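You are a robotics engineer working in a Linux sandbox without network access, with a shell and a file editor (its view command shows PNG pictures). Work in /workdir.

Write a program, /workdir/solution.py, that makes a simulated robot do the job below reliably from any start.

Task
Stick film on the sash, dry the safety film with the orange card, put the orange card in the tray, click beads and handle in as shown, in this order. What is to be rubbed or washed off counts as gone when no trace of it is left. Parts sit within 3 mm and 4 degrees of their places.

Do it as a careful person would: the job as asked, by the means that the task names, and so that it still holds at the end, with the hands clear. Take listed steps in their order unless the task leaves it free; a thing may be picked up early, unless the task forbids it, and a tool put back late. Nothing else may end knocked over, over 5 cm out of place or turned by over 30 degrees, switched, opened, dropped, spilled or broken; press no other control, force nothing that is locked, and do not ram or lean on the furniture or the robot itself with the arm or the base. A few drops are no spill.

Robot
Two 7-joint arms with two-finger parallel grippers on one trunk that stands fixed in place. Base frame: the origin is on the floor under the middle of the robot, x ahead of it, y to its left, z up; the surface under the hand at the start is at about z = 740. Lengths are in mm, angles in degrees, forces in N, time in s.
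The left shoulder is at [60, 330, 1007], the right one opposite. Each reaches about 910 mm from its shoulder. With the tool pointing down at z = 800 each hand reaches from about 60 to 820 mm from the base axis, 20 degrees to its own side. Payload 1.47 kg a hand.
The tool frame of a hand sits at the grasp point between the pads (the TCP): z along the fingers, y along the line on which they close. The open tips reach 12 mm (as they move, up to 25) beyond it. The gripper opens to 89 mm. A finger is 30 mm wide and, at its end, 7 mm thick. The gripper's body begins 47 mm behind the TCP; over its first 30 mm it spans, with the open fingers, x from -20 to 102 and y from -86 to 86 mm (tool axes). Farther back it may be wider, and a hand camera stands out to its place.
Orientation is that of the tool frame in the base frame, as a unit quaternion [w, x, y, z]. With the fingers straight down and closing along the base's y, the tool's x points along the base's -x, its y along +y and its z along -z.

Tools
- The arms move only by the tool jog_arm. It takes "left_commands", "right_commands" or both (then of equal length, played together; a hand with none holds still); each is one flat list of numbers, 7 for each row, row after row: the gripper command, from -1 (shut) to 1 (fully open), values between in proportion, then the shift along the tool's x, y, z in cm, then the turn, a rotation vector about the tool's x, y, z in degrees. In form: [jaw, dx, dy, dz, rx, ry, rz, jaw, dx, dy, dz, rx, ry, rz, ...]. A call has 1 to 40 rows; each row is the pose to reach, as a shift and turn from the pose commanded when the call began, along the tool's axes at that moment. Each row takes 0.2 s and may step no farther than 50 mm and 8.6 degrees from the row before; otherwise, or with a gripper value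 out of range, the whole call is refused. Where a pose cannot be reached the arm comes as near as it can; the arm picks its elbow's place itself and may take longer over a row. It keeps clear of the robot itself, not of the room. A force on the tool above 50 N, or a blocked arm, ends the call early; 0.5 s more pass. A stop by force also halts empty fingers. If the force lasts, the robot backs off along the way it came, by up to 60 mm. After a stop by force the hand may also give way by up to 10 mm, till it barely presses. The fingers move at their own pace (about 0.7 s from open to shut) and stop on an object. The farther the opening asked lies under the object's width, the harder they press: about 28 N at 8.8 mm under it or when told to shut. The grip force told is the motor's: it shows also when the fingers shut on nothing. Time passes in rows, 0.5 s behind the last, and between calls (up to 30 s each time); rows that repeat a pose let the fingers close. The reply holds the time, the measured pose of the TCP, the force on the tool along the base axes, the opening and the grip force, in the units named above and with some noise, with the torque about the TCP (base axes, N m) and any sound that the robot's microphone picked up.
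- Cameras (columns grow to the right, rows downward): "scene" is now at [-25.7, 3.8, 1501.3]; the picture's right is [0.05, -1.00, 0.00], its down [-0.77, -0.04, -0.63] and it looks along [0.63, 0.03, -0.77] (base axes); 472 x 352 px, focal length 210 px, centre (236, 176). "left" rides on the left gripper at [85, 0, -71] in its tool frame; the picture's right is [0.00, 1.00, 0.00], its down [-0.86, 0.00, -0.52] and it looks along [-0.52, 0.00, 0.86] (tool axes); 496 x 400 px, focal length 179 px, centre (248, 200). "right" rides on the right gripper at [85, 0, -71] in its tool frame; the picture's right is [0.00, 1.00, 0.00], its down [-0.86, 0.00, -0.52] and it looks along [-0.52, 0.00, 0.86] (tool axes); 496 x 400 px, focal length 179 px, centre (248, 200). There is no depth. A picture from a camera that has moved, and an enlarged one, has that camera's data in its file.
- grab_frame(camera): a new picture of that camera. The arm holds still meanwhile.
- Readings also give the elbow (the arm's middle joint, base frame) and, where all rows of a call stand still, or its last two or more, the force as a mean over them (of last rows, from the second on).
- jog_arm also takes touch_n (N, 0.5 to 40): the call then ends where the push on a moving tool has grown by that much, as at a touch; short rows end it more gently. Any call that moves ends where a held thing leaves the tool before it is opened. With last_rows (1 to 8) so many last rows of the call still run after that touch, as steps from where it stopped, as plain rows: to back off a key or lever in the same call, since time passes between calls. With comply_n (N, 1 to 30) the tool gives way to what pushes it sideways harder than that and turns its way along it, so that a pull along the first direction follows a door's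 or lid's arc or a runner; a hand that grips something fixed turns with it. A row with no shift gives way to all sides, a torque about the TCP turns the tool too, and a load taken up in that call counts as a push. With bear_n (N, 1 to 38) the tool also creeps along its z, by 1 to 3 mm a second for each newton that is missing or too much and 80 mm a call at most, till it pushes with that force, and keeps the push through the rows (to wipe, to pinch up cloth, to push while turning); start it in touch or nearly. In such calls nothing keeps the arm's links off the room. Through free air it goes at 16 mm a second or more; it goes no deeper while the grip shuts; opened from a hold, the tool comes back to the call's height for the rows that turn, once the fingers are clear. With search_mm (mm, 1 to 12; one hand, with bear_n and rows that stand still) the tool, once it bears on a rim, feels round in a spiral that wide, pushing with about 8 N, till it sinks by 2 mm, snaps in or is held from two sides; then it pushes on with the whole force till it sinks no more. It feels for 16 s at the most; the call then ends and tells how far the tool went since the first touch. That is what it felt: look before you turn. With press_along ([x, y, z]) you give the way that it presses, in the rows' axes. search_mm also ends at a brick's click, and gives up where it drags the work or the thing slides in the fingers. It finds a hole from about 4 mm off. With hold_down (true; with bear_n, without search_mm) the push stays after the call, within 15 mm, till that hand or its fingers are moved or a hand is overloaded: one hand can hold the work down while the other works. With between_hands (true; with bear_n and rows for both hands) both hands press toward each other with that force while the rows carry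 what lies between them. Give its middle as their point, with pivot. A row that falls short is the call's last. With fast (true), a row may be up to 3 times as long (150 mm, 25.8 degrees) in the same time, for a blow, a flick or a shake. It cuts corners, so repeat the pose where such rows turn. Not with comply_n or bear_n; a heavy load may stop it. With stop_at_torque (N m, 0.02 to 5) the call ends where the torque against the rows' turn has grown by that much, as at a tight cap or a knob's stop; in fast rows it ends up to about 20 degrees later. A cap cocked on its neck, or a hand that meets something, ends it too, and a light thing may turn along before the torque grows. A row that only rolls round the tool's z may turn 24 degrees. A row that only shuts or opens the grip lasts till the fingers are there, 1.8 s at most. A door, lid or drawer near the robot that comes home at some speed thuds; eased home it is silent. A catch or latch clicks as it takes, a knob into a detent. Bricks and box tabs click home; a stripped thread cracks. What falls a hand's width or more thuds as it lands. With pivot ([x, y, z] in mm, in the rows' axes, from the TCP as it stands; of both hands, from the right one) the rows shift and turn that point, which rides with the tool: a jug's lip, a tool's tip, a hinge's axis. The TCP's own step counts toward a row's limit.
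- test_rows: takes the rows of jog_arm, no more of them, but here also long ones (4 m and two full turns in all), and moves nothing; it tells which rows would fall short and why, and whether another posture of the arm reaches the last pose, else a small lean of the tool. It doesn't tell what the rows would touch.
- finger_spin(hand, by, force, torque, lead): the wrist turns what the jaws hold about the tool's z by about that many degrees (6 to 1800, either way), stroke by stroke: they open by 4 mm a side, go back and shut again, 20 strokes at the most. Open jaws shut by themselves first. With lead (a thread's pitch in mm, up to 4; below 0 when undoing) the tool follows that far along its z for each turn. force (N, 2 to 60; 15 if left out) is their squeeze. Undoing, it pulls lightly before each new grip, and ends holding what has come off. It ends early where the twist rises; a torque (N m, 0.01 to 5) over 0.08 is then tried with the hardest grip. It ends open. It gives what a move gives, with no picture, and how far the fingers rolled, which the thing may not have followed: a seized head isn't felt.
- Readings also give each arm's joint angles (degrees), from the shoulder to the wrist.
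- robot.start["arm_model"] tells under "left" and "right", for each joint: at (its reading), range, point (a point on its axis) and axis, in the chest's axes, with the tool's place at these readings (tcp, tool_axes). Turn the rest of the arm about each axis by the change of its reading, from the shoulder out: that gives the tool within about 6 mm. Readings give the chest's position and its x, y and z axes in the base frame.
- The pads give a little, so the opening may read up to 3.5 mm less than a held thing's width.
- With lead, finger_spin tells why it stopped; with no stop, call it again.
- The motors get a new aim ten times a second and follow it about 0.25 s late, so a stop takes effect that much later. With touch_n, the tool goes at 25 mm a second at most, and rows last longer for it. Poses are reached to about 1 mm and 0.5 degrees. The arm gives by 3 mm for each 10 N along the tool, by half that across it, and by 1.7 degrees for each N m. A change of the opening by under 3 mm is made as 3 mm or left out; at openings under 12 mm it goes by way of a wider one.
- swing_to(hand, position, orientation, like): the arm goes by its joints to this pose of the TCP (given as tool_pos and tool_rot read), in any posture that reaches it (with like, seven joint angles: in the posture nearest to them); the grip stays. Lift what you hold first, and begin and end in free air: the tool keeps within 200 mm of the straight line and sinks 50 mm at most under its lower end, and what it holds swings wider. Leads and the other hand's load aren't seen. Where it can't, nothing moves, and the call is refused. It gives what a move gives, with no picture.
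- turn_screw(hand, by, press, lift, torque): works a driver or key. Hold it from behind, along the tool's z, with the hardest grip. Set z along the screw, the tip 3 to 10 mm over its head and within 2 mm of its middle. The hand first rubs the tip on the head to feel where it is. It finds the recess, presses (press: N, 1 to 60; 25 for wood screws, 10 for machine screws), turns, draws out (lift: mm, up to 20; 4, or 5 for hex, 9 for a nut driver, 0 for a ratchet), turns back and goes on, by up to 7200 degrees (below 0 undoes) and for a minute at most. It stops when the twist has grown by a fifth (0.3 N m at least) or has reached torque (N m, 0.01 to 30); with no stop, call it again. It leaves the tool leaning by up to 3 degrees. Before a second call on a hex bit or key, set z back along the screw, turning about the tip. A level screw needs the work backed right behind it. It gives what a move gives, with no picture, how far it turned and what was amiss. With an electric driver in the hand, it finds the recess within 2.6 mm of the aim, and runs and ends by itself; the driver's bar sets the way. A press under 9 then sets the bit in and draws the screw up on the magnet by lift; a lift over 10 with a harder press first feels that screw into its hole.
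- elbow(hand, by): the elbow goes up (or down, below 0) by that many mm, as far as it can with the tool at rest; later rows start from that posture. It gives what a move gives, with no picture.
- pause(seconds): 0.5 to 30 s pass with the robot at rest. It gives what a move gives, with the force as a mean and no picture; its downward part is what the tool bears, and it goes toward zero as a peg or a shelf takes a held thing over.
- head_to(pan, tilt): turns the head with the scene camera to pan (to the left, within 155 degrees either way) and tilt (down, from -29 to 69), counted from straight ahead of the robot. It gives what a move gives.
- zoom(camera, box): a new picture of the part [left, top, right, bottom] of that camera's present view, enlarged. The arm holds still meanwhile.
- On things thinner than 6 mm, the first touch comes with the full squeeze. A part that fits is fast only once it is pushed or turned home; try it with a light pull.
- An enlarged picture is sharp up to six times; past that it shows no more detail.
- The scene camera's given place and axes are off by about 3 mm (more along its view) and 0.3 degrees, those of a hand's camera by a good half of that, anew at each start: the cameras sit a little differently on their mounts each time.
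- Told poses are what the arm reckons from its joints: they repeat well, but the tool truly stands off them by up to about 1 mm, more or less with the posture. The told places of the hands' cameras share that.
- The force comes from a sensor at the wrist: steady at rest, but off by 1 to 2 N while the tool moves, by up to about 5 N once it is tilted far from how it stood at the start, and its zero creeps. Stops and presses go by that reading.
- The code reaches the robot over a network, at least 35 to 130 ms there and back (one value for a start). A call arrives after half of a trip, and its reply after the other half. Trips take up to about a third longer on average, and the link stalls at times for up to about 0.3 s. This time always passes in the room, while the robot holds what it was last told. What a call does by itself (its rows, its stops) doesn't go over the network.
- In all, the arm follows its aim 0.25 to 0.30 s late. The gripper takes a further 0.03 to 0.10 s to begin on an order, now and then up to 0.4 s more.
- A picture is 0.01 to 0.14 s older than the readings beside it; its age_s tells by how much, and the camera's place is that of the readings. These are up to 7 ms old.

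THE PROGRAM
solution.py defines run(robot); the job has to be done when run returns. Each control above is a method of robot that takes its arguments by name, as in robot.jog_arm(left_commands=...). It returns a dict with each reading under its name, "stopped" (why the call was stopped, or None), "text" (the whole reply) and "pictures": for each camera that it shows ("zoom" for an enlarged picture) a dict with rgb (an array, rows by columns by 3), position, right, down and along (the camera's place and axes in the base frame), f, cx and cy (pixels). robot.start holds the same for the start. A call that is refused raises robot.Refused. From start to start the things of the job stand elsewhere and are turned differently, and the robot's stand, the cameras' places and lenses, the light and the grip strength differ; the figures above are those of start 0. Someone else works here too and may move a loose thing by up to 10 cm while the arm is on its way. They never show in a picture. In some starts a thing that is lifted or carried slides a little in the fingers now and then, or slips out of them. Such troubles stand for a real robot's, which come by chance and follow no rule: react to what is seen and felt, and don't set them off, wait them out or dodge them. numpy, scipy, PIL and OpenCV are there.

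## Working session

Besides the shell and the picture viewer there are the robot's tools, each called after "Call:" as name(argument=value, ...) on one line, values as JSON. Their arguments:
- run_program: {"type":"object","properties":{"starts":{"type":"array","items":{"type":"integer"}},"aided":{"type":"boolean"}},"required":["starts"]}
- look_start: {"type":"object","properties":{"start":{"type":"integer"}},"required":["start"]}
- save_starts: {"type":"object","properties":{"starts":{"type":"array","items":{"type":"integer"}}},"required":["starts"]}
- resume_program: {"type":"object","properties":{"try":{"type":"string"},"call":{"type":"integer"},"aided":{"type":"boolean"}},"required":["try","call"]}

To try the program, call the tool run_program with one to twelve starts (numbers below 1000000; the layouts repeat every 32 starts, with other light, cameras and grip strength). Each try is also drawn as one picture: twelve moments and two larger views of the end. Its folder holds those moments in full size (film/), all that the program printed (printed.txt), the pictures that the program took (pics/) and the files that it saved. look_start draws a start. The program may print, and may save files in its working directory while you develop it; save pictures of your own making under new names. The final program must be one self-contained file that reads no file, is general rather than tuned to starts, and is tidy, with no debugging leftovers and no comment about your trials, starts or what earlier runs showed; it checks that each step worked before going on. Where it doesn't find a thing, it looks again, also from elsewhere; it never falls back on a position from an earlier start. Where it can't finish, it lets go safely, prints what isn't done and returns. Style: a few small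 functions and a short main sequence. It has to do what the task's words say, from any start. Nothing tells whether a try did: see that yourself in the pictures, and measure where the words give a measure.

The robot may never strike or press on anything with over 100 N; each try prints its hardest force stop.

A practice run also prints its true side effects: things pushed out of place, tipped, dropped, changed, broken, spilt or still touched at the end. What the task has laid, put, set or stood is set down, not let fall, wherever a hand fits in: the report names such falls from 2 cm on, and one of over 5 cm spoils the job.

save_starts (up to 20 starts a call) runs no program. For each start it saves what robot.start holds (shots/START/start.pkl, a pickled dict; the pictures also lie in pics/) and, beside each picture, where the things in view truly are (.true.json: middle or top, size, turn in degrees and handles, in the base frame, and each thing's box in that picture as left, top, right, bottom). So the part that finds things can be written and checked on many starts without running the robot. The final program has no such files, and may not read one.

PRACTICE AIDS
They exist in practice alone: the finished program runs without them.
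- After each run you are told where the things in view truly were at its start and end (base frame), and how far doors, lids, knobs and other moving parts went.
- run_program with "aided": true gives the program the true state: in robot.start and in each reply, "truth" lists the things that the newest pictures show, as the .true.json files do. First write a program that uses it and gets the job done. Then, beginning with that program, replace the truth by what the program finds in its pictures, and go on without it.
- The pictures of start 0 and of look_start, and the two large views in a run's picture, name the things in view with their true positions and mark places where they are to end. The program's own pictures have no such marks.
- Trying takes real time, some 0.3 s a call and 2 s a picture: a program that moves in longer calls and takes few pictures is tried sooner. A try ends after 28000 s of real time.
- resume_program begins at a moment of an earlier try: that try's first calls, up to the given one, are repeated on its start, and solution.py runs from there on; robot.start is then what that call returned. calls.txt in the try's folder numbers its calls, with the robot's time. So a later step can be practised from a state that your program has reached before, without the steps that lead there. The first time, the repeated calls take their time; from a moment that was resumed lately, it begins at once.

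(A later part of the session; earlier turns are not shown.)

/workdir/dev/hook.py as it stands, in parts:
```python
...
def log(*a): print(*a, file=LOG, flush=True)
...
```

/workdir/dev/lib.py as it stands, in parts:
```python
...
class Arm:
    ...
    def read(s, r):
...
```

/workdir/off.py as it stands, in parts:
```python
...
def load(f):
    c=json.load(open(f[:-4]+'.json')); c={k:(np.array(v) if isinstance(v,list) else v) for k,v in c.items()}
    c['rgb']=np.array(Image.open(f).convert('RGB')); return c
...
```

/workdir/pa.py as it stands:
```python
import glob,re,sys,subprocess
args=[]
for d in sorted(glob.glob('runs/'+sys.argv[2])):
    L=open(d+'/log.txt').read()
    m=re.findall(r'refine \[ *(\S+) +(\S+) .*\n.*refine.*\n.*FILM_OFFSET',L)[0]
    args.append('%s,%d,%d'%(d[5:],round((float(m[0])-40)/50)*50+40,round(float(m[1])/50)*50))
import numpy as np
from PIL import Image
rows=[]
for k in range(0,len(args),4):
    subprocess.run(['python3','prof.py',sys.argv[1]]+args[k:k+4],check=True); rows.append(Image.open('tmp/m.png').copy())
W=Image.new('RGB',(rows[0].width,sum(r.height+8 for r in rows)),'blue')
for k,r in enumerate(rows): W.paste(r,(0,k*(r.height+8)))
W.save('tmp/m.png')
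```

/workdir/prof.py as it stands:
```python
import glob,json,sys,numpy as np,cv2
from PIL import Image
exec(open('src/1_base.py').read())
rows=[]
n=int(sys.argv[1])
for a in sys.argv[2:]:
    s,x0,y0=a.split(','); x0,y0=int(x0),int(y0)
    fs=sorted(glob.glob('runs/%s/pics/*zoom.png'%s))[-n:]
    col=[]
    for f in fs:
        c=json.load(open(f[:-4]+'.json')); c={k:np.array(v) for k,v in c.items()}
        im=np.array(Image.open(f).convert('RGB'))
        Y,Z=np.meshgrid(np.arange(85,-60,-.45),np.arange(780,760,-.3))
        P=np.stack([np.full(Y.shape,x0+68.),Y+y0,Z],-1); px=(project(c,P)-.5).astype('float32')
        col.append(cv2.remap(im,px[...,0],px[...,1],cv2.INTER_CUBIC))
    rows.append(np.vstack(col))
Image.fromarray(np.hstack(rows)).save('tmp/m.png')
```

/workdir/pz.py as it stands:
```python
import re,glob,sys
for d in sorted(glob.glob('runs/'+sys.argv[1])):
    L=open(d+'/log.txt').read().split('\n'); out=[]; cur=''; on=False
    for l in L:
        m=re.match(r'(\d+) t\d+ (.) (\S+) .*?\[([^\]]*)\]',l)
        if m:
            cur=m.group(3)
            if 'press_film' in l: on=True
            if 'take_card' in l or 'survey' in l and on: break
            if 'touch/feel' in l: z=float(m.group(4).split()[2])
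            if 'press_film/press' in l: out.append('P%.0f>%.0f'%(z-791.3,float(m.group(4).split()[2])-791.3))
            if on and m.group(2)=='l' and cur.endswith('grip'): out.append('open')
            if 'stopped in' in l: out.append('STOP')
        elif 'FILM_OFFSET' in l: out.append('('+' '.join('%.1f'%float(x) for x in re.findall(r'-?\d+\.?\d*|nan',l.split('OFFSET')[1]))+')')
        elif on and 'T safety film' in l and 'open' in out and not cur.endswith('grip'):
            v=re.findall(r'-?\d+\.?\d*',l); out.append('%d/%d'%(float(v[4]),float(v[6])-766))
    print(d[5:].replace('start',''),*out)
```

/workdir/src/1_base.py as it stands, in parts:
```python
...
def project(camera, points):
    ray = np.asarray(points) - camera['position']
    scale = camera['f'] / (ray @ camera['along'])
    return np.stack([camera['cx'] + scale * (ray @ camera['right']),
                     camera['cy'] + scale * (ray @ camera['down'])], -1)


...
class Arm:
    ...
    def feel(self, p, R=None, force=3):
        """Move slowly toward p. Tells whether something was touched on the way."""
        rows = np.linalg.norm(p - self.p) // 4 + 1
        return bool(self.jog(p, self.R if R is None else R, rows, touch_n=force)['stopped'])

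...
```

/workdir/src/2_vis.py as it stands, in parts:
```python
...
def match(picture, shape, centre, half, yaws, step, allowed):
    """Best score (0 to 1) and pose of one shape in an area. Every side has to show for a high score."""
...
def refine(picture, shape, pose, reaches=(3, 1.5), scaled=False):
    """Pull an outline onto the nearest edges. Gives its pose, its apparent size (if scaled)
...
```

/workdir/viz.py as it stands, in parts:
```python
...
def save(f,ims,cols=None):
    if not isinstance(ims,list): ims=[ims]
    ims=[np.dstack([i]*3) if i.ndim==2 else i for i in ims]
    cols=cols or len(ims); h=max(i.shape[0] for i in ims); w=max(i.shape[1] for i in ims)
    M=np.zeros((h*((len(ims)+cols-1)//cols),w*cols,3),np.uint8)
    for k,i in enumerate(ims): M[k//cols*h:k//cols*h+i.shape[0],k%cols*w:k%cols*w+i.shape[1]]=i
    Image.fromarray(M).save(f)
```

Call:
run_program(starts=[163,162,166,164,161,169,170,168], aided=true)

```text
start 163: the program ran to its end; ended at 157 s after 106 calls; force stops 0; side effects: sash film is still touched; picture: runs/083_start163/film.png
truly, at the start (base frame, mm): safety film middle [594.0, 160.0, 790.0], turned -90.0 degrees; orange card middle [413.0, 85.0, 785.0], turned -90.0 degrees; tray top [434.0, 233.0, 744.0], turned -89.0 degrees; long bead middle [592.0, -569.0, 745.0], turned 17.0 degrees; short bead middle [380.0, -224.0, 745.0], turned 164.0 degrees; long bead middle [678.0, -410.0, 745.0], turned 67.0 degrees; short bead middle [590.0, -411.0, 745.0], turned 9.0 degrees; sash handle middle [497.0, -393.0, 749.0], turned -44.0 degrees; drip tray middle [434.0, 233.0, 751.0], turned -89.0 degrees; small sash middle [540.0, -150.0, 773.0], turned -90.0 degrees
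truly, at the end (base frame, mm): safety film middle [541.0, -151.0, 767.0], turned -90.0 degrees; orange card middle [413.0, 85.0, 785.0], turned -90.0 degrees; tray top [434.0, 233.0, 744.0], turned -89.0 degrees; long bead middle [592.0, -569.0, 745.0], turned 17.0 degrees; short bead middle [380.0, -224.0, 745.0], turned 164.0 degrees; long bead middle [678.0, -410.0, 745.0], turned 67.0 degrees; short bead middle [590.0, -411.0, 745.0], turned 9.0 degrees; sash handle middle [497.0, -393.0, 749.0], turned -44.0 degrees; small sash middle [540.0, -149.0, 773.0], turned -90.0 degrees; sash leaflet middle [853.0, -145.0, 873.0], turned -87.0 degrees; drip tray middle [434.0, 233.0, 751.0], turned -89.0 degrees; frame primer tub middle [960.0, 150.0, 785.0], turned -78.0 degrees

start 162: the program ran to its end; ended at 128 s after 81 calls; force stops 0; side effects: sash film is still touched; picture: runs/083_start162/film.png
truly, at the start (base frame, mm): safety film middle [644.0, 310.0, 790.0], turned -90.0 degrees; orange card middle [463.0, 235.0, 785.0], turned -90.0 degrees; tray top [513.0, 432.0, 744.0], turned -101.0 degrees; long bead middle [665.0, -368.0, 745.0], turned -114.0 degrees; short bead middle [452.0, -220.0, 745.0], turned 71.0 degrees; long bead middle [767.0, -136.0, 745.0], turned -106.0 degrees; short bead middle [428.0, -57.0, 745.0], turned -170.0 degrees; sash handle middle [483.0, -343.0, 749.0], turned -128.0 degrees; small sash middle [590.0, 0.0, 773.0], turned -90.0 degrees; drip tray middle [513.0, 432.0, 751.0], turned -101.0 degrees
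truly, at the end (base frame, mm): safety film middle [589.0, -1.0, 767.0], turned -90.0 degrees; orange card middle [463.0, 235.0, 785.0], turned -90.0 degrees; tray top [513.0, 432.0, 744.0], turned -101.0 degrees; long bead middle [665.0, -368.0, 745.0], turned -114.0 degrees; short bead middle [452.0, -220.0, 745.0], turned 71.0 degrees; long bead middle [767.0, -136.0, 745.0], turned -106.0 degrees; short bead middle [428.0, -57.0, 745.0], turned -170.0 degrees; sash handle middle [483.0, -343.0, 749.0], turned -128.0 degrees; small sash middle [590.0, 0.0, 773.0], turned -90.0 degrees; sash leaflet middle [935.0, -13.0, 873.0], turned -88.0 degrees; drip tray middle [513.0, 432.0, 751.0], turned -101.0 degrees; frame primer tub middle [1010.0, 300.0, 785.0], turned -78.0 degrees

start 166: the program ran to its end; ended at 126 s after 79 calls; force stops 0; side effects: sash film is still touched; picture: runs/083_start166/film.png
truly, at the start (base frame, mm): safety film middle [644.0, 310.0, 790.0], turned -90.0 degrees; orange card middle [463.0, 235.0, 785.0], turned -90.0 degrees; tray top [524.0, 433.0, 744.0], turned -84.0 degrees; long bead middle [557.0, -244.0, 745.0], turned 159.0 degrees; short bead middle [626.0, -430.0, 745.0], turned 71.0 degrees; long bead middle [698.0, -353.0, 745.0], turned -170.0 degrees; short bead middle [759.0, -135.0, 745.0], turned 174.0 degrees; sash handle middle [437.0, 2.0, 749.0], turned -76.0 degrees; small sash middle [590.0, 0.0, 773.0], turned -90.0 degrees; drip tray middle [524.0, 433.0, 751.0], turned -84.0 degrees
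truly, at the end (base frame, mm): safety film middle [591.0, 0.0, 767.0], turned -90.0 degrees; orange card middle [463.0, 235.0, 785.0], turned -90.0 degrees; tray top [524.0, 433.0, 744.0], turned -84.0 degrees; long bead middle [557.0, -244.0, 745.0], turned 159.0 degrees; long bead middle [698.0, -353.0, 745.0], turned -170.0 degrees; short bead middle [759.0, -135.0, 745.0], turned 174.0 degrees; sash handle middle [437.0, 2.0, 749.0], turned -76.0 degrees; small sash middle [590.0, 1.0, 773.0], turned -90.0 degrees; sash leaflet middle [918.0, 7.0, 873.0], turned -91.0 degrees; drip tray middle [524.0, 433.0, 751.0], turned -84.0 degrees; frame primer tub middle [1010.0, 300.0, 785.0], turned -78.0 degrees

start 164: the program ran to its end; ended at 125 s after 79 calls; force stops 0; side effects: sash film is still touched; picture: runs/083_start164/film.png
truly, at the start (base frame, mm): safety film middle [644.0, 260.0, 790.0], turned -90.0 degrees; orange card middle [463.0, 185.0, 785.0], turned -90.0 degrees; tray top [508.0, 372.0, 744.0], turned -115.0 degrees; long bead middle [442.0, -283.0, 745.0], turned 100.0 degrees; short bead middle [421.0, -57.0, 745.0], turned 6.0 degrees; long bead middle [756.0, -291.0, 745.0], turned 71.0 degrees; short bead middle [577.0, -354.0, 745.0], turned 85.0 degrees; sash handle middle [598.0, -428.0, 749.0], turned -153.0 degrees; drip tray middle [508.0, 372.0, 751.0], turned -115.0 degrees
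truly, at the end (base frame, mm): safety film middle [591.0, -50.0, 767.0], turned -90.0 degrees; orange card middle [463.0, 185.0, 785.0], turned -90.0 degrees; tray top [508.0, 372.0, 744.0], turned -115.0 degrees; long bead middle [442.0, -283.0, 745.0], turned 100.0 degrees; short bead middle [421.0, -57.0, 745.0], turned 6.0 degrees; long bead middle [756.0, -291.0, 745.0], turned 71.0 degrees; short bead middle [577.0, -354.0, 745.0], turned 85.0 degrees; sash handle middle [598.0, -428.0, 749.0], turned -153.0 degrees; small sash middle [590.0, -50.0, 773.0], turned -90.0 degrees; sash leaflet middle [936.0, -122.0, 873.0], turned -85.0 degrees; drip tray middle [508.0, 372.0, 751.0], turned -115.0 degrees; frame primer tub middle [1010.0, 250.0, 785.0], turned -78.0 degrees

start 161: the program ran to its end; ended at 178 s after 119 calls; force stops 0; side effects: sash film is still touched; picture: runs/083_start161/film.png
truly, at the start (base frame, mm): safety film middle [644.0, 210.0, 790.0], turned -90.0 degrees; orange card middle [463.0, 135.0, 785.0], turned -90.0 degrees; tray top [458.0, 302.0, 744.0], turned -87.0 degrees; long bead middle [491.0, -311.0, 745.0], turned -4.0 degrees; short bead middle [538.0, -455.0, 745.0], turned -3.0 degrees; long bead middle [738.0, -444.0, 750.0], turned -94.0 degrees; short bead middle [439.0, -118.0, 745.0], turned -1.0 degrees; sash handle middle [788.0, -418.0, 749.0], turned 104.0 degrees; small sash middle [590.0, -100.0, 773.0], turned -90.0 degrees; drip tray middle [458.0, 302.0, 751.0], turned -87.0 degrees
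truly, at the end (base frame, mm): safety film middle [591.0, -102.0, 767.0], turned -90.0 degrees; orange card middle [463.0, 135.0, 785.0], turned -90.0 degrees; tray top [458.0, 302.0, 744.0], turned -87.0 degrees; long bead middle [491.0, -311.0, 745.0], turned -4.0 degrees; short bead middle [538.0, -455.0, 745.0], turned -3.0 degrees; long bead middle [738.0, -444.0, 750.0], turned -94.0 degrees; short bead middle [439.0, -118.0, 745.0], turned -1.0 degrees; sash handle middle [788.0, -418.0, 749.0], turned 104.0 degrees; small sash middle [590.0, -100.0, 773.0], turned -90.0 degrees; sash leaflet middle [925.0, -105.0, 873.0], turned -90.0 degrees; drip tray middle [458.0, 302.0, 751.0], turned -87.0 degrees; frame primer tub middle [1010.0, 200.0, 785.0], turned -78.0 degrees

start 169: the program ran to its end; ended at 132 s after 79 calls; force stops 0; side effects: sash is still touched; sash film is still touched; picture: runs/083_start169/film.png
truly, at the start (base frame, mm): safety film middle [694.0, 310.0, 790.0], turned -90.0 degrees; orange card middle [513.0, 235.0, 785.0], turned -90.0 degrees; tray top [521.0, 414.0, 744.0], turned -103.0 degrees; long bead middle [559.0, -447.0, 745.0], turned -78.0 degrees; short bead middle [798.0, -334.0, 745.0], turned -170.0 degrees; long bead middle [674.0, -205.0, 745.0], turned -175.0 degrees; short bead middle [705.0, -311.0, 745.0], turned -143.0 degrees; sash handle middle [479.0, -225.0, 749.0], turned -102.0 degrees; drip tray middle [521.0, 414.0, 751.0], turned -103.0 degrees
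truly, at the end (base frame, mm): safety film middle [639.0, 0.0, 767.0], turned -90.0 degrees; orange card middle [513.0, 235.0, 785.0], turned -90.0 degrees; tray top [521.0, 414.0, 744.0], turned -103.0 degrees; long bead middle [559.0, -447.0, 745.0], turned -78.0 degrees; short bead middle [798.0, -334.0, 745.0], turned -170.0 degrees; long bead middle [674.0, -205.0, 745.0], turned -175.0 degrees; short bead middle [705.0, -311.0, 745.0], turned -143.0 degrees; sash handle middle [479.0, -225.0, 749.0], turned -102.0 degrees; small sash middle [640.0, 0.0, 773.0], turned -90.0 degrees; sash leaflet middle [924.0, -19.0, 873.0], turned -89.0 degrees; drip tray middle [521.0, 414.0, 751.0], turned -103.0 degrees; frame primer tub middle [1060.0, 300.0, 785.0], turned -78.0 degrees

start 170: the program ran to its end; ended at 234 s after 160 calls; force stops 0; side effects: sash film is still touched; picture: runs/083_start170/film.png
truly, at the start (base frame, mm): safety film middle [644.0, 160.0, 790.0], turned -90.0 degrees; orange card middle [463.0, 85.0, 785.0], turned -90.0 degrees; tray top [461.0, 249.0, 744.0], turned -81.0 degrees; long bead middle [508.0, -594.0, 745.0], turned -180.0 degrees; short bead middle [706.0, -483.0, 745.0], turned -129.0 degrees; long bead middle [490.0, -348.0, 745.0], turned 176.0 degrees; short bead middle [437.0, -444.0, 745.0], turned 58.0 degrees; sash handle middle [525.0, -453.0, 749.0], turned 84.0 degrees; small sash middle [590.0, -150.0, 773.0], turned -90.0 degrees; drip tray middle [461.0, 249.0, 751.0], turned -81.0 degrees
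truly, at the end (base frame, mm): safety film middle [591.0, -152.0, 767.0], turned -90.0 degrees; orange card middle [463.0, 85.0, 785.0], turned -90.0 degrees; tray top [461.0, 249.0, 744.0], turned -81.0 degrees; long bead middle [508.0, -594.0, 745.0], turned -180.0 degrees; short bead middle [706.0, -483.0, 745.0], turned -129.0 degrees; long bead middle [490.0, -348.0, 745.0], turned 176.0 degrees; short bead middle [437.0, -444.0, 745.0], turned 58.0 degrees; sash handle middle [525.0, -453.0, 749.0], turned 84.0 degrees; small sash middle [590.0, -150.0, 773.0], turned -90.0 degrees; sash leaflet middle [937.0, -179.0, 873.0], turned -89.0 degrees; drip tray middle [461.0, 249.0, 751.0], turned -81.0 degrees; frame primer tub middle [1010.0, 150.0, 785.0], turned -78.0 degrees

start 168: the program ran to its end; ended at 127 s after 79 calls; force stops 0; side effects: sash film is still touched; picture: runs/083_start168/film.png
truly, at the start (base frame, mm): safety film middle [694.0, 210.0, 790.0], turned -90.0 degrees; orange card middle [513.0, 135.0, 785.0], turned -90.0 degrees; tray top [546.0, 328.0, 744.0], turned -84.0 degrees; long bead middle [562.0, -286.0, 745.0], turned 0.0 degrees; short bead middle [687.0, -490.0, 745.0], turned 42.0 degrees; long bead middle [818.0, -237.0, 745.0], turned -82.0 degrees; short bead middle [509.0, -393.0, 745.0], turned -65.0 degrees; sash handle middle [864.0, -429.0, 749.0], turned 79.0 degrees; drip tray middle [546.0, 328.0, 751.0], turned -84.0 degrees
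truly, at the end (base frame, mm): safety film middle [639.0, -100.0, 767.0], turned -90.0 degrees; orange card middle [513.0, 135.0, 785.0], turned -90.0 degrees; tray top [546.0, 328.0, 744.0], turned -84.0 degrees; long bead middle [562.0, -286.0, 745.0], turned 0.0 degrees; short bead middle [687.0, -490.0, 745.0], turned 42.0 degrees; long bead middle [818.0, -237.0, 745.0], turned -82.0 degrees; short bead middle [509.0, -393.0, 745.0], turned -65.0 degrees; sash handle middle [864.0, -429.0, 749.0], turned 79.0 degrees; small sash middle [640.0, -100.0, 773.0], turned -90.0 degrees; sash leaflet middle [971.0, -131.0, 873.0], turned -89.0 degrees; drip tray middle [546.0, 328.0, 751.0], turned -84.0 degrees; frame primer tub middle [1060.0, 200.0, 785.0], turned -78.0 degrees
```

```bash
cd /workdir && python3 pz.py '083*' && python3 pa.py 5 '083*' && echo ok
```

```text
083_161 (1.1 0.4 0.8) (1.2 0.2 0.7) (1.4 0.2 0.6) (1.4 0.1 0.7) (1.4 0.1 0.6) (1.4 0.2 0.7) (1.5 0.2 0.6) (1.5 0.1 0.6) (nan nan nan) (0.8 -0.1 -0.6) P0>0 P0>0 P0>0 open 0/2 P0>0
083_162 (0.5 0.3 -0.5) (-0.5 -0.2 -0.5) P0>0 P-0>-0 P-0>-0 open 0/1 P0>0
083_163 (2.1 0.4 0.7) (2.0 0.5 0.6) (2.0 0.3 0.7) (2.0 0.5 0.6) (2.0 0.5 0.6) (2.1 0.3 0.7) (2.0 0.3 0.7) (2.0 0.5 0.6) (1.8 -1.0 0.2) P5>-0 P0>0 P-0>-0 open 0/4 0/3 P2>0 0/2
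083_164 (1.4 -0.5 -0.0) P0>1 P1>0 P1>0 open 0/1 P1>1
083_166 (1.9 -0.7 -0.1) P6>2 P0>0 P0>0 open 0/2 P1>0
083_168 (0.0 -0.3 -0.4) P-0>-0 P-0>-0 P-0>-0 open 0/2 P-0>-0
083_169 (-0.7 -0.2 -0.2) P8>0 P-1>-1 P-0>-1 open 0/1 P2>2
083_170 (nan nan nan) (2.4 1.2 -0.1) (2.1 3.5 0.1) (1.7 -0.7 0.6) (1.7 -0.6 0.5) (1.6 -0.7 0.5) (1.7 -0.9 0.6) (1.7 -0.6 0.6) (1.7 -0.9 0.6) (2.2 -0.7 -0.6) (2.2 -0.6 -0.4) (2.2 -0.8 -0.4) (2.2 -0.8 -0.5) (2.3 -0.8 -0.5) (2.3 -0.6 -0.5) (2.3 -0.6 -0.5) (2.3 -0.6 -0.5) (2.2 -0.1 -0.4) (2.2 -0.6 -0.4) (2.2 -0.3 -0.3) (2.2 -0.4 -0.3) (2.3 -0.4 -0.3) (2.2 -0.6 -0.2) (1.9 -0.7 0.1) P0>-0 P0>-0 P-0>-0 open 0/2 0/1 P0>-0
ok
```

View /workdir/tmp/m.png

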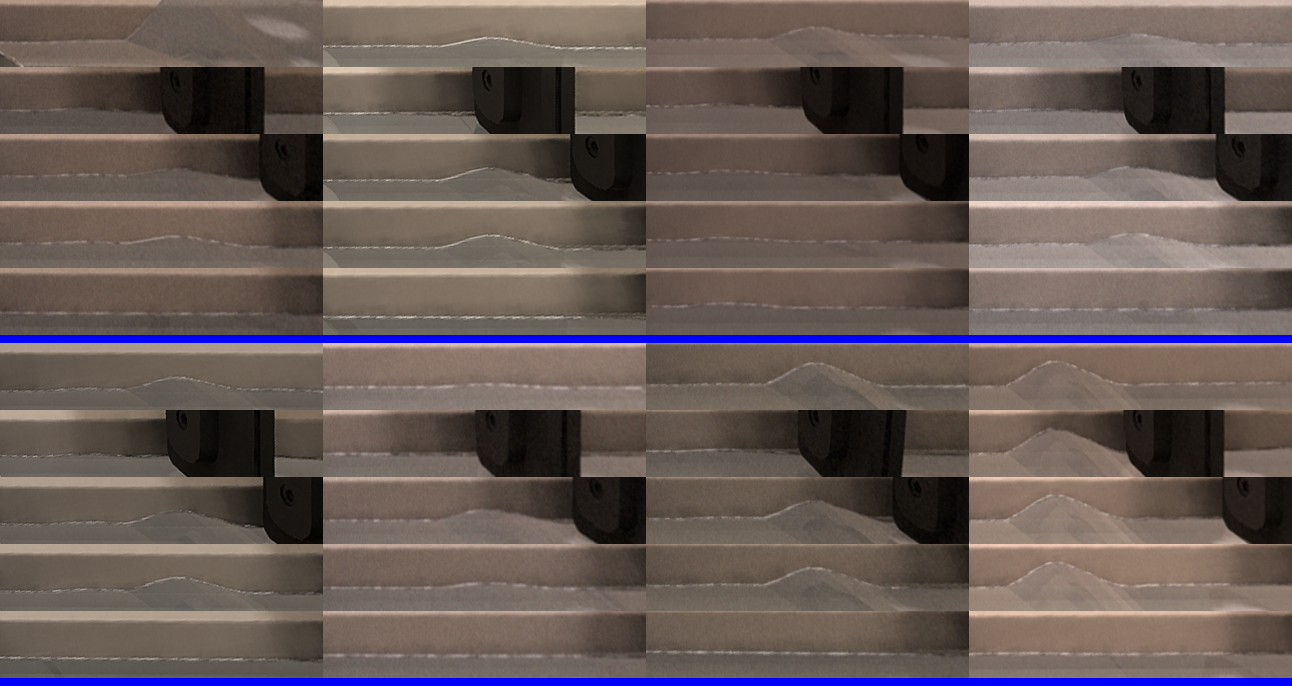

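```bash
cd /workdir && cat > ofp.py <<'E'
# far-edge close-ups of film_offset pictures: run,k (k-th film_offset) ...
import glob,json,sys,re,numpy as np,cv2
from PIL import Image
exec(open('src/1_base.py').read())
rows=[]
for a in sys.argv[1:]:
    s,k=a.split(','); L=open('runs/%s/log.txt'%s).read().split('\n')
    Z=[l for l in L if re.match(r'\d+ t\d+ . \S*picture ',l)]
    idx=[i for i,l in enumerate(Z) if 'film_offset' in l][int(k)]
    f=sorted(glob.glob('runs/%s/pics/*zoom.png'%s))[idx]
    m=re.findall(r'refine \[ *(\S+) +(\S+) .*\n.*refine.*\n.*FILM_OFFSET(.*)','\n'.join(L))[int(k)]; print(a,m)
    x0,y0=float(m[0]),float(m[1])
    c={k:np.array(v) for k,v in json.load(open(f[:-4]+'.json')).items()}
    im=np.array(Image.open(f).convert('RGB'))
    Y,X=np.meshgrid(np.arange(110,-110,-.18),np.arange(78,58,-.18))
    P=np.stack([X+x0,Y+y0,np.full(Y.shape,766.5)],-1); px=(project(c,P)-.5).astype('float32')
    rows.append(cv2.remap(im,px[...,0],px[...,1],cv2.INTER_CUBIC)); rows.append(np.zeros((4,Y.shape[1],3),'uint8'))
Image.fromarray(np.vstack(rows)).save('tmp/m.png')
E
python3 ofp.py 083_start163,7 083_start163,8 083_start161,7 083_start170,8 083_start170,15 083_start170,22 083_start168,0 && echo ok
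```

```text
083_start163,7 ('540.86', '-149.39', ' [1.97 0.48 0.61]')
083_start163,8 ('539.69', '-149.77', ' [ 1.8  -1.01  0.16]')
083_start161,7 ('590.49', '-100.72', ' [1.46 0.12 0.64]')
083_start170,8 ('591.68', '-150.33', ' [ 1.68 -0.95  0.6 ]')
083_start170,15 ('590.99', '-149.91', ' [ 2.29 -0.6  -0.5 ]')
083_start170,22 ('591.08', '-150.01', ' [ 2.2  -0.55 -0.19]')
083_start168,0 ('639.08', '-99.75', ' [ 0.04 -0.32 -0.37]')
ok
```

View /workdir/tmp/m.png

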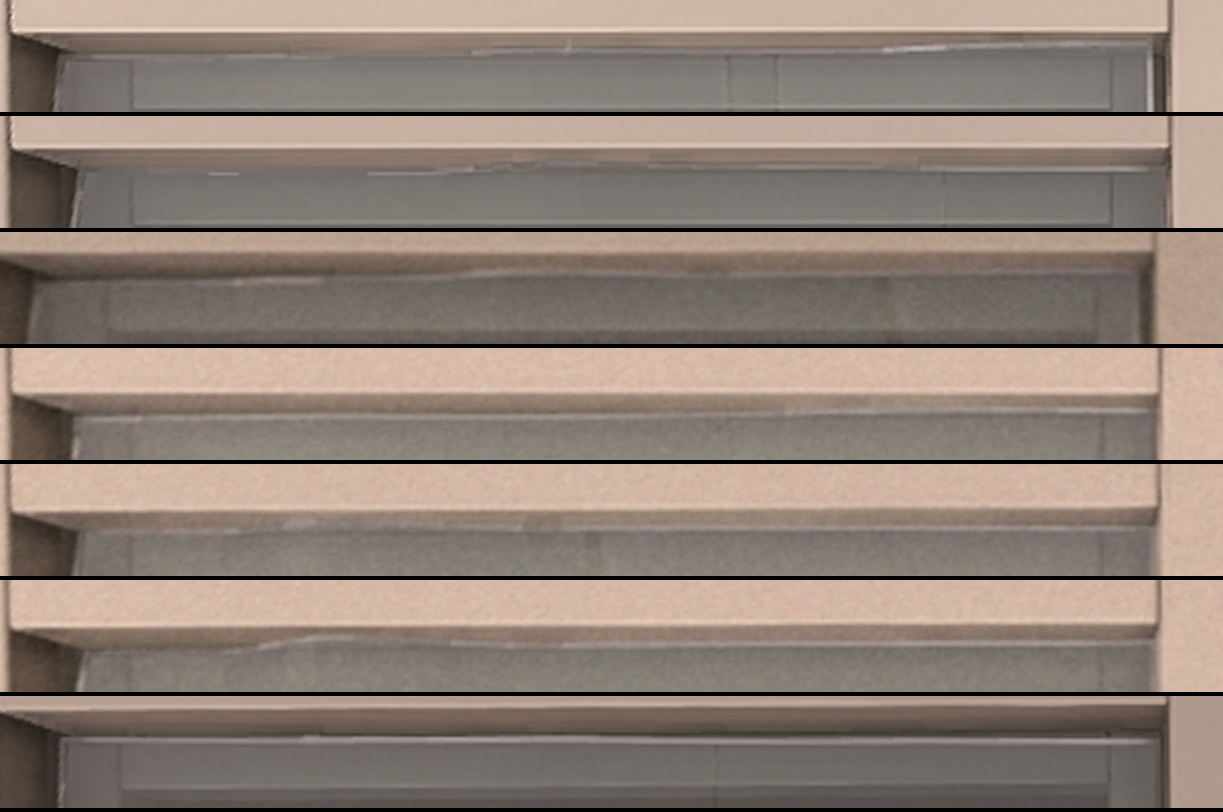

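```bash
cd /workdir && python3 - <<'E'
import re,glob,numpy as np
R=[]
for d in sorted(glob.glob('runs/06[78]*')+glob.glob('runs/079*')+glob.glob('runs/08[123]*')):
    L=open(d+'/log.txt').read()
    o=[[float(x) for x in re.findall(r'-?\d+\.?\d*|nan',l)] for l in re.findall(r'FILM_OFFSET(.*)',L)]
    n=len(re.findall(r'unroll_film/feel',L))
    m=re.findall(r'refine \[ *(\S+) +(\S+) .*\n.*refine.*\n.*FILM_OFFSET',L)[0]
    F=re.findall(r'unroll_film/feel.*?\[([^\]]*)\] F \[([^\]]*)\]',L)[0]
    R.append((round(float(m[0]),-1),round(float(m[1]),-1),*o[0],n,len(o),float(F[0].split()[2]),float(F[1].split()[0]),int(d.split('start')[1])))
R=np.array(sorted(R)); np.set_printoptions(suppress=True,linewidth=150)
for r in R: print(' '.join('%6.1f'%x for x in r))
print(np.nanmean(R,0).round(2),np.nanstd(R,0).round(2))
E
```

```text
 540.0 -150.0   -0.1   -0.1    0.6    1.0    2.0  802.3    0.0  163.0
 540.0 -150.0   -0.0   -0.6   -0.4    1.0    2.0  803.2   -1.0  163.0
 540.0 -150.0    0.0   -0.8   -0.2    1.0    1.0  803.3    0.0  163.0
 540.0 -150.0    0.7   -0.2    0.6    1.0    2.0  802.8    0.0  163.0
 540.0 -150.0    2.1    0.4    0.7    2.0    9.0  803.1   -1.0  163.0
 540.0 -100.0   -1.2   -0.6   -0.8    2.0    3.0  803.3   -1.0  135.0
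 540.0 -100.0   -0.4   -0.5   -0.7    1.0    2.0  803.1    0.0  171.0
 540.0 -100.0    0.1   -1.2   -0.3    1.0    2.0  803.4   -1.0  167.0
 540.0 -100.0    0.4   -0.5   -0.2    2.0    3.0  803.1    1.0  139.0
 540.0  -50.0    nan    nan    nan    2.0    3.0  803.5    1.0  133.0
 540.0  -50.0    1.5   -0.7    0.2    1.0    2.0  807.0    2.0  165.0
 590.0 -150.0   -0.2   -0.4   -0.4    1.0    2.0  803.1   -2.0  138.0
 590.0 -150.0    0.9   -0.3    2.0    2.0   13.0  806.4   -3.0  170.0
 590.0 -150.0    nan    nan    nan    4.0   24.0  802.1    0.0  170.0
 590.0 -100.0   -1.0   -0.4   -0.9    2.0   10.0  802.9    0.0  160.0
 590.0 -100.0   -0.4   -0.6   -0.6    1.0    2.0  802.4    0.0  160.0
 590.0 -100.0    0.3   -0.5   -0.7    1.0    2.0  803.3    0.0  161.0
 590.0 -100.0    0.6   -0.5   -0.5    1.0    2.0  802.3    0.0  161.0
 590.0 -100.0    1.0   -0.3   -0.6    2.0    3.0  802.4    0.0   97.0
 590.0 -100.0    1.1    0.4    0.8    3.0   10.0  805.0    0.0  161.0
 590.0  -50.0    1.0    0.4    0.1    1.0    1.0  803.0    2.0  164.0
 590.0  -50.0    1.4   -1.4    0.8    2.0   10.0  810.4    1.0  140.0
 590.0  -50.0    nan    nan    nan    2.0    3.0  802.9    0.0  164.0
 590.0  -50.0    1.4   -0.5   -0.0    1.0    1.0  802.9    0.0  164.0
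 590.0   -0.0   -0.8   -0.4   -0.9    1.0    5.0  803.4   -2.0  130.0
 590.0    0.0   -0.5   -0.7    0.2    1.0    3.0  803.2    0.0  162.0
 590.0    0.0   -0.3   -0.6   -0.1    1.0    2.0  803.8    0.0  162.0
 590.0    0.0   -0.0   -0.3   -0.9    1.0    1.0  803.7    0.0  162.0
 590.0    0.0    0.1   -0.1   -0.3    1.0    1.0  804.8    0.0  166.0
 590.0    0.0    0.5    0.3   -0.5    1.0    2.0  802.8    0.0  162.0
 590.0    0.0    1.0   -0.0   -0.9    1.0    3.0  802.1   -1.0  162.0
 590.0    0.0    1.0   -0.8    0.1    1.0    2.0  803.4   -2.0  134.0
 590.0    0.0    1.5   -0.8    0.2    1.0    1.0  808.3    4.0  166.0
 590.0    0.0    1.7   -0.7   -0.3    1.0    1.0  807.1    3.0  166.0
 590.0    0.0    1.9   -0.7   -0.1    1.0    1.0  805.2    2.0  166.0
 590.0    0.0    1.9    0.3    0.9    2.0   10.0  804.8   -1.0  166.0
 640.0 -100.0   -0.3   -0.8   -0.5    1.0    2.0  802.2   -1.0  168.0
 640.0 -100.0    0.0   -0.3   -0.4    1.0    1.0  803.2    0.0  168.0
 640.0 -100.0    0.3   -0.6   -0.3    2.0    3.0  803.3    0.0  136.0
 640.0   -0.0   -0.7   -0.2   -0.2    1.0    1.0  806.9   -1.0  169.0
 640.0    0.0   -0.1   -0.5   -0.7    1.0    2.0  803.3    1.0  137.0
 640.0    0.0    1.4   -0.8    0.1    1.0    2.0  803.5    0.0  169.0
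[584.05 -66.67   0.45  -0.43  -0.13   1.38   3.74 803.86   0.   156.81] [31.25 57.39  0.86  0.4   0.61  0.65  4.39  1.78  1.29 15.34]
```

```bash
cd /workdir && cat src/2_vis.py
```

```text
# ---------------------------------------------------------------- finding things by their outlines

WHITE, DARK, GREY = (0, .3, .7), (0, -.3, -.7), (-1, 0, 1.6)
BLUE, ORANGE, YELLOW, WOOD = (-1, 0, 1), (3, -2, 0), (0, 1.5, -1), (1, 0, -1)


class Shape:
    """An outline at height z: sides of (x, y, outward normal) samples. In `colour`, a mix of the
    log colour channels, it is brighter inside than outside, or a bright line if `line` is set."""

    def __init__(self, sides, z, colour=WHITE, line=False, usual=True):
        self.sides, self.z, self.colour, self.line, self.usual = sides, z, colour, line, usual


class Lie(Shape):
    """A way in which a part lies: its outline and height, its width between the fingers, the rolls
    about its length of which one brings its underside down, and the hand's yaws that may grip it."""

    def __init__(self, sides, height, width, rolls, flips=(0, 180), **options):
        super().__init__(sides, TABLE + height, **options)
        self.width, self.rolls, self.flips = width, rolls, flips
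        self.level = TABLE + max(2, height - 12)


def edge(a, b):
    a, b = vec(*a), vec(*b)
    length = np.linalg.norm(b - a)
    t = np.linspace(.12, .88, max(4, int(length / 4)))[:, None]
    return np.c_[a + t * (b - a), np.tile(vec(b[1] - a[1], a[0] - b[0]) / length, (len(t), 1))]


def arc(radius, first, last):
    t = np.radians(np.linspace(first, last, 8))
    return np.c_[radius * np.cos(t), radius * np.sin(t), np.cos(t), np.sin(t)]


def rectangle(dx, dy):
    corners = vec((1, -1), (1, 1), (-1, 1), (-1, -1)) * (dx / 2, dy / 2)
    return [edge(corners[k - 1], corners[k]) for k in range(4)]


FRAME = Shape(rectangle(210, 270), RIM)
LINER = Shape(rectangle(116, 208), LINER_TOP, YELLOW)
FILM = Shape(rectangle(136, 196.5), LINER_TOP, line=True)
FRAME_CORNER = Shape([edge((-45, -135), (105, -135)), edge((105, -135), (105, 100))], RIM)
LAID_FILM = Shape([edge((-30, -98.3), (68, -98.3)), edge((68.2, -110), (68.2, 110))], GLASS + .5, GREY)
HOLDER = Shape(rectangle(59, 135), TABLE + 9, WOOD)
CARD = Shape(rectangle(9, 100), CARD_TOP - 2, ORANGE)
LAID_CARD = Shape(rectangle(100, 72), TABLE + 8, ORANGE)
TRAY = Shape(rectangle(140, 124), TABLE + 21, BLUE)
BEADS = {length: [Lie(rectangle(length, 17.5), 10, BEAD_HEIGHT, (90, -90)),
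                  Lie(rectangle(length, BEAD_WIDTH), 19, BEAD_WIDTH, (0,)),
                  Lie(rectangle(length, BEAD_WIDTH), 19, BEAD_WIDTH, (180,), colour=DARK, usual=False)]
         for length in (LONG, SHORT)}
HANDLE_TOP = [arc(10.5, -140, -20), arc(10.5, 20, 140), edge((-12, 4.4), (-80, 6.9)), edge((-80, -6.9), (-12, -4.4))]
HANDLE_SIDE = [edge((-10, -8.5), (10, -8.5)), edge((10, -8.5), (10, 8.5)), edge((10, 8.3), (-90, 8)),
               edge((-90, -3.7), (-12, -3.7))]
SOCKET = [side * (1, 1, -1, -1) for side in rectangle(7, 7)]
HANDLE = [Lie(HANDLE_TOP, 14.4, HUB, (0,)),
          Lie(HANDLE_TOP + SOCKET, 15, HUB - 1.5, (180,), (0,), usual=False),
          Lie(HANDLE_SIDE, 14, 17, (-90,), (0,), usual=False),
          Lie([side * (1, -1, 1, -1) for side in HANDLE_SIDE], 14, 17, (90,), (0,), usual=False)]


def sample(picture, colour, points):
    """Log brightness in a colour at base-frame points; NaN where they are out of the picture."""
    image = np.log(picture['rgb'].astype(np.float32) + 12) @ np.float32(colour)
    pixels = (project(picture, points) - .5).astype(np.float32)
    return cv2.remap(image, pixels[..., 0], pixels[..., 1], cv2.INTER_LINEAR, borderValue=np.nan)


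def grid(centre, half, z, step):
    x, y = np.meshgrid(*[np.arange(c - h, c + h, step) for c, h in zip(centre, half)], indexing='ij')
    return np.stack([x, y, np.full(x.shape, z)], -1)


def sash_grid(sash, half, z, step):
    return on(sash, 0, 0, 0) + grid((0, 0), half, z, step) @ rz(sash[2]).T


def match(picture, shape, centre, half, yaws, step, allowed):
    """Best score (0 to 1) and pose of one shape in an area. Every side has to show for a high score."""
    pad = int(max(np.hypot(*side[:, :2].T).max() for side in shape.sides) / step) + 2
    points = grid(centre, np.add(half, pad * step), shape.z, step / 2)
    slope = np.nan_to_num(np.gradient(cv2.GaussianBlur(sample(picture, shape.colour, points), (7, 7), 1.5)[::2, ::2], step))
    gx, gy = slope / (np.hypot(*slope) + .015)
    points = points[::2, ::2][pad:-pad, pad:-pad]
    (n, m), mask, best = points.shape[:2], allowed(points), (-1, None)
    for yaw in yaws:
        R, sides = rz(yaw)[:2, :2].T, []
        for side in shape.sides:
            side = side[::len(side) // 9 + 1]
            places = zip(np.rint(side[:, :2] @ R / step).astype(int) + pad, np.float32(side[:, 2:] @ R))
            sides.append(-sum(a * gx[i:i + n, j:j + m] + b * gy[i:i + n, j:j + m]
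                              for (i, j), (a, b) in places) / len(side))
        score = (np.mean(sides, 0) + np.min(sides, 0)) / 2 * mask
        peak = np.unravel_index(np.argmax(score), score.shape)
        if score[peak] > best[0]:
            best = score[peak], vec(*points[peak][:2], yaw)
    return best


def search(picture, shapes, centre, half, yaws, step=2, least=.62, allowed=lambda points: 1):
    """Pose and shape of the best match in an area, or (None, None) if nothing there fits.
    Of two shapes that fit alike, the one with more sides wins."""
    (score, pose), shape = max(((match(picture, shape, centre, half, yaws, step, allowed), shape) for shape in shapes),
                               key=lambda found: found[0][0] + .03 * len(found[1].sides))
    return (pose, shape) if score > least else (None, None)


def refine(picture, shape, pose, reaches=(3, 1.5), scaled=False):
    """Pull an outline onto the nearest edges. Gives its pose, its apparent size (if scaled)
    and the share of it that fits."""
    model, scale = np.vstack(shape.sides), 1
    share = np.concatenate([np.full(len(side), len(side) ** -.25) for side in shape.sides])
    for reach in reaches:
        R = rz(pose[2])[:, :2].T
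        spokes, normals = scale * model[:, :2] @ R, model[:, 2:] @ R
        t = np.arange(-reach - 2, reach + 2.05, .1)
        profiles = sample(picture, shape.colour, (on(pose, 0, 0, shape.z) + spokes)[:, None] + normals[:, None] * t[:, None])
        if shape.line:
            smooth = gaussian_filter1d(profiles, 3)
            edges = np.nan_to_num(smooth - np.maximum(np.roll(smooth, 12, 1), np.roll(smooth, -12, 1)))[:, 20:-20]
        else:
            edges = -np.nan_to_num(gaussian_filter1d(profiles, 6, order=1))[:, 20:-20]
        offsets, clear = t[20:-20][edges.argmax(1)], edges.max(1) > (.03 if shape.line else .003)
        A = np.c_[normals[:, :2], np.radians(np.cross(spokes, normals)[:, 2]), scaled * (spokes * normals).sum(1)]
        misses = np.zeros(len(A))
        for _ in range(6):
            weights = share * clear / np.hypot(1, 4 * misses / reach)
            change = np.linalg.lstsq(A * weights[:, None], offsets * weights, rcond=1e-6)[0]
            misses = offsets - A @ change
        pose, scale = pose + change[:3], scale * (1 + change[3])
    return pose, scale, np.mean(clear & (np.abs(misses) < 1))


def find_sash(arm):
    """Rough pose of the sash, from the head camera."""
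    for pan, tilt in ((0, 50), (-20, 45), (20, 55)):
        arm.call('head_to', pan=pan, tilt=tilt)
        picture = arm.call('grab_frame', camera='scene')['pictures']['scene']
        pose, _ = search(picture, [FRAME], (600, -50), (200, 300), range(-21, 22, 3), step=3)
        if pose is not None:
            return pose
    raise Failed('the sash is not to be seen')


def measure_sash(arm, rough):
    """Look at the sash from two sides. That gives its pose and how the camera sits off its mount."""
    equations, values, yaws = [], [], []
    for yaw, height in ((0, 240), (-90 * arm.side, 290)):
        picture = arm.look_down(on(rough, 0, 0, RIM), height, (135, 165), yaw)
        pose, _ = search(picture, [FRAME], rough, (30, 30), rough[2] + np.arange(-4, 5), step=3)
        check(pose is not None, 'the sash is not where it was seen')
        pose, scale, _ = refine(picture, FRAME, pose, (6, 3, 1.5), scaled=True)
        equations.append(np.c_[np.eye(3, 2), -arm.R])
        values += [*pose[:2], height * (1 - 1 / scale)]
        yaws.append(pose[2])
        rough = pose
    solution = np.linalg.lstsq(np.vstack(equations), values, rcond=None)[0]
    arm.sash, arm.camera_shift = vec(*solution[:2], np.mean(yaws)), arm.camera_shift + solution[2:]


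def survey(arm, name, shapes, yaws, ignore=()):
    """Rough pose of a thing on this arm's side of the sash, looked for from one place after another.
    Faint matches and unusual shapes count only in a second round."""
    def allowed(points):
        x, y, _ = np.moveaxis((points - on(arm.sash, 0, 0, 0)) @ rz(arm.sash[2]), -1, 0)
        free = ((np.abs(x) > 125) | (np.abs(y) > 155)) & (np.abs(arm.side * y - 225) < 375) & (np.abs(x - 25) < 265)
        for pose in ignore:
            free &= np.linalg.norm(points[..., :2] - pose[:2], axis=-1) > 25
        return free

    for wanted, least in (([shape for shape in shapes if shape.usual], .7), (shapes, .62)):
        for x, y in ((-40, 300), (110, 270), (-130, 130), (-100, 440), (100, 440), (100, 80)):
            spot = on(arm.sash, x, y * arm.side, TABLE + 10)
            picture = arm.look_down(spot, 410, (230, 280))
            pose, shape = search(picture, wanted, spot, (230, 280), yaws, least=least, allowed=allowed)
            if pose is not None:
                return pose, shape
    raise Failed(f'the {name} is not to be seen')


def sash_view(arm):
    """Log brightness of the sash from above, on a millimetre grid in its own frame."""
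    picture = arm.look_down(on(arm.sash, 0, 0, RIM), 380, (140, 170))
    points = sash_grid(arm.sash, (118, 148), RIM + 8, 1)
    return cv2.GaussianBlur(np.nan_to_num(sample(picture, WHITE, points)), (7, 7), 1.2)


def fallen_part(arm):
    """Pose of a long thing on the sash that was not there before, or None."""
    view, near = sash_view(arm), np.ones((5, 5))
    view -= np.median(view - arm.bare_sash)
    change = np.maximum(view - cv2.dilate(arm.bare_sash, near), cv2.erode(arm.bare_sash, near) - view) > .22
    labels = change * cv2.connectedComponents(cv2.dilate(np.uint8(change), np.ones((25, 25))))[1]
    counts = np.bincount(labels.ravel(), change.ravel())
    if counts.max() < 150:
        return None
    dx, dy, x, y = cv2.fitLine(np.float32(np.argwhere(labels == counts.argmax())), cv2.DIST_L2, 0, .01, .01).ravel()
    return vec(*on(arm.sash, x - 118, y - 148, 0)[:2], arm.sash[2] + np.degrees(np.arctan2(dy, dx)))


def inspect(arm, name, shape, rough, half):
    """Exact pose of a thing, from close above its rough pose."""
    picture = arm.look_down(on(rough, 0, 0, shape.z), 230, half)
    pose, _ = search(picture, [shape], rough, (30, 30), rough[2] + np.arange(-6, 7))
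    check(pose is not None, f'the {name} is no longer where it was seen')
    return refine(picture, shape, pose)[0], picture
```

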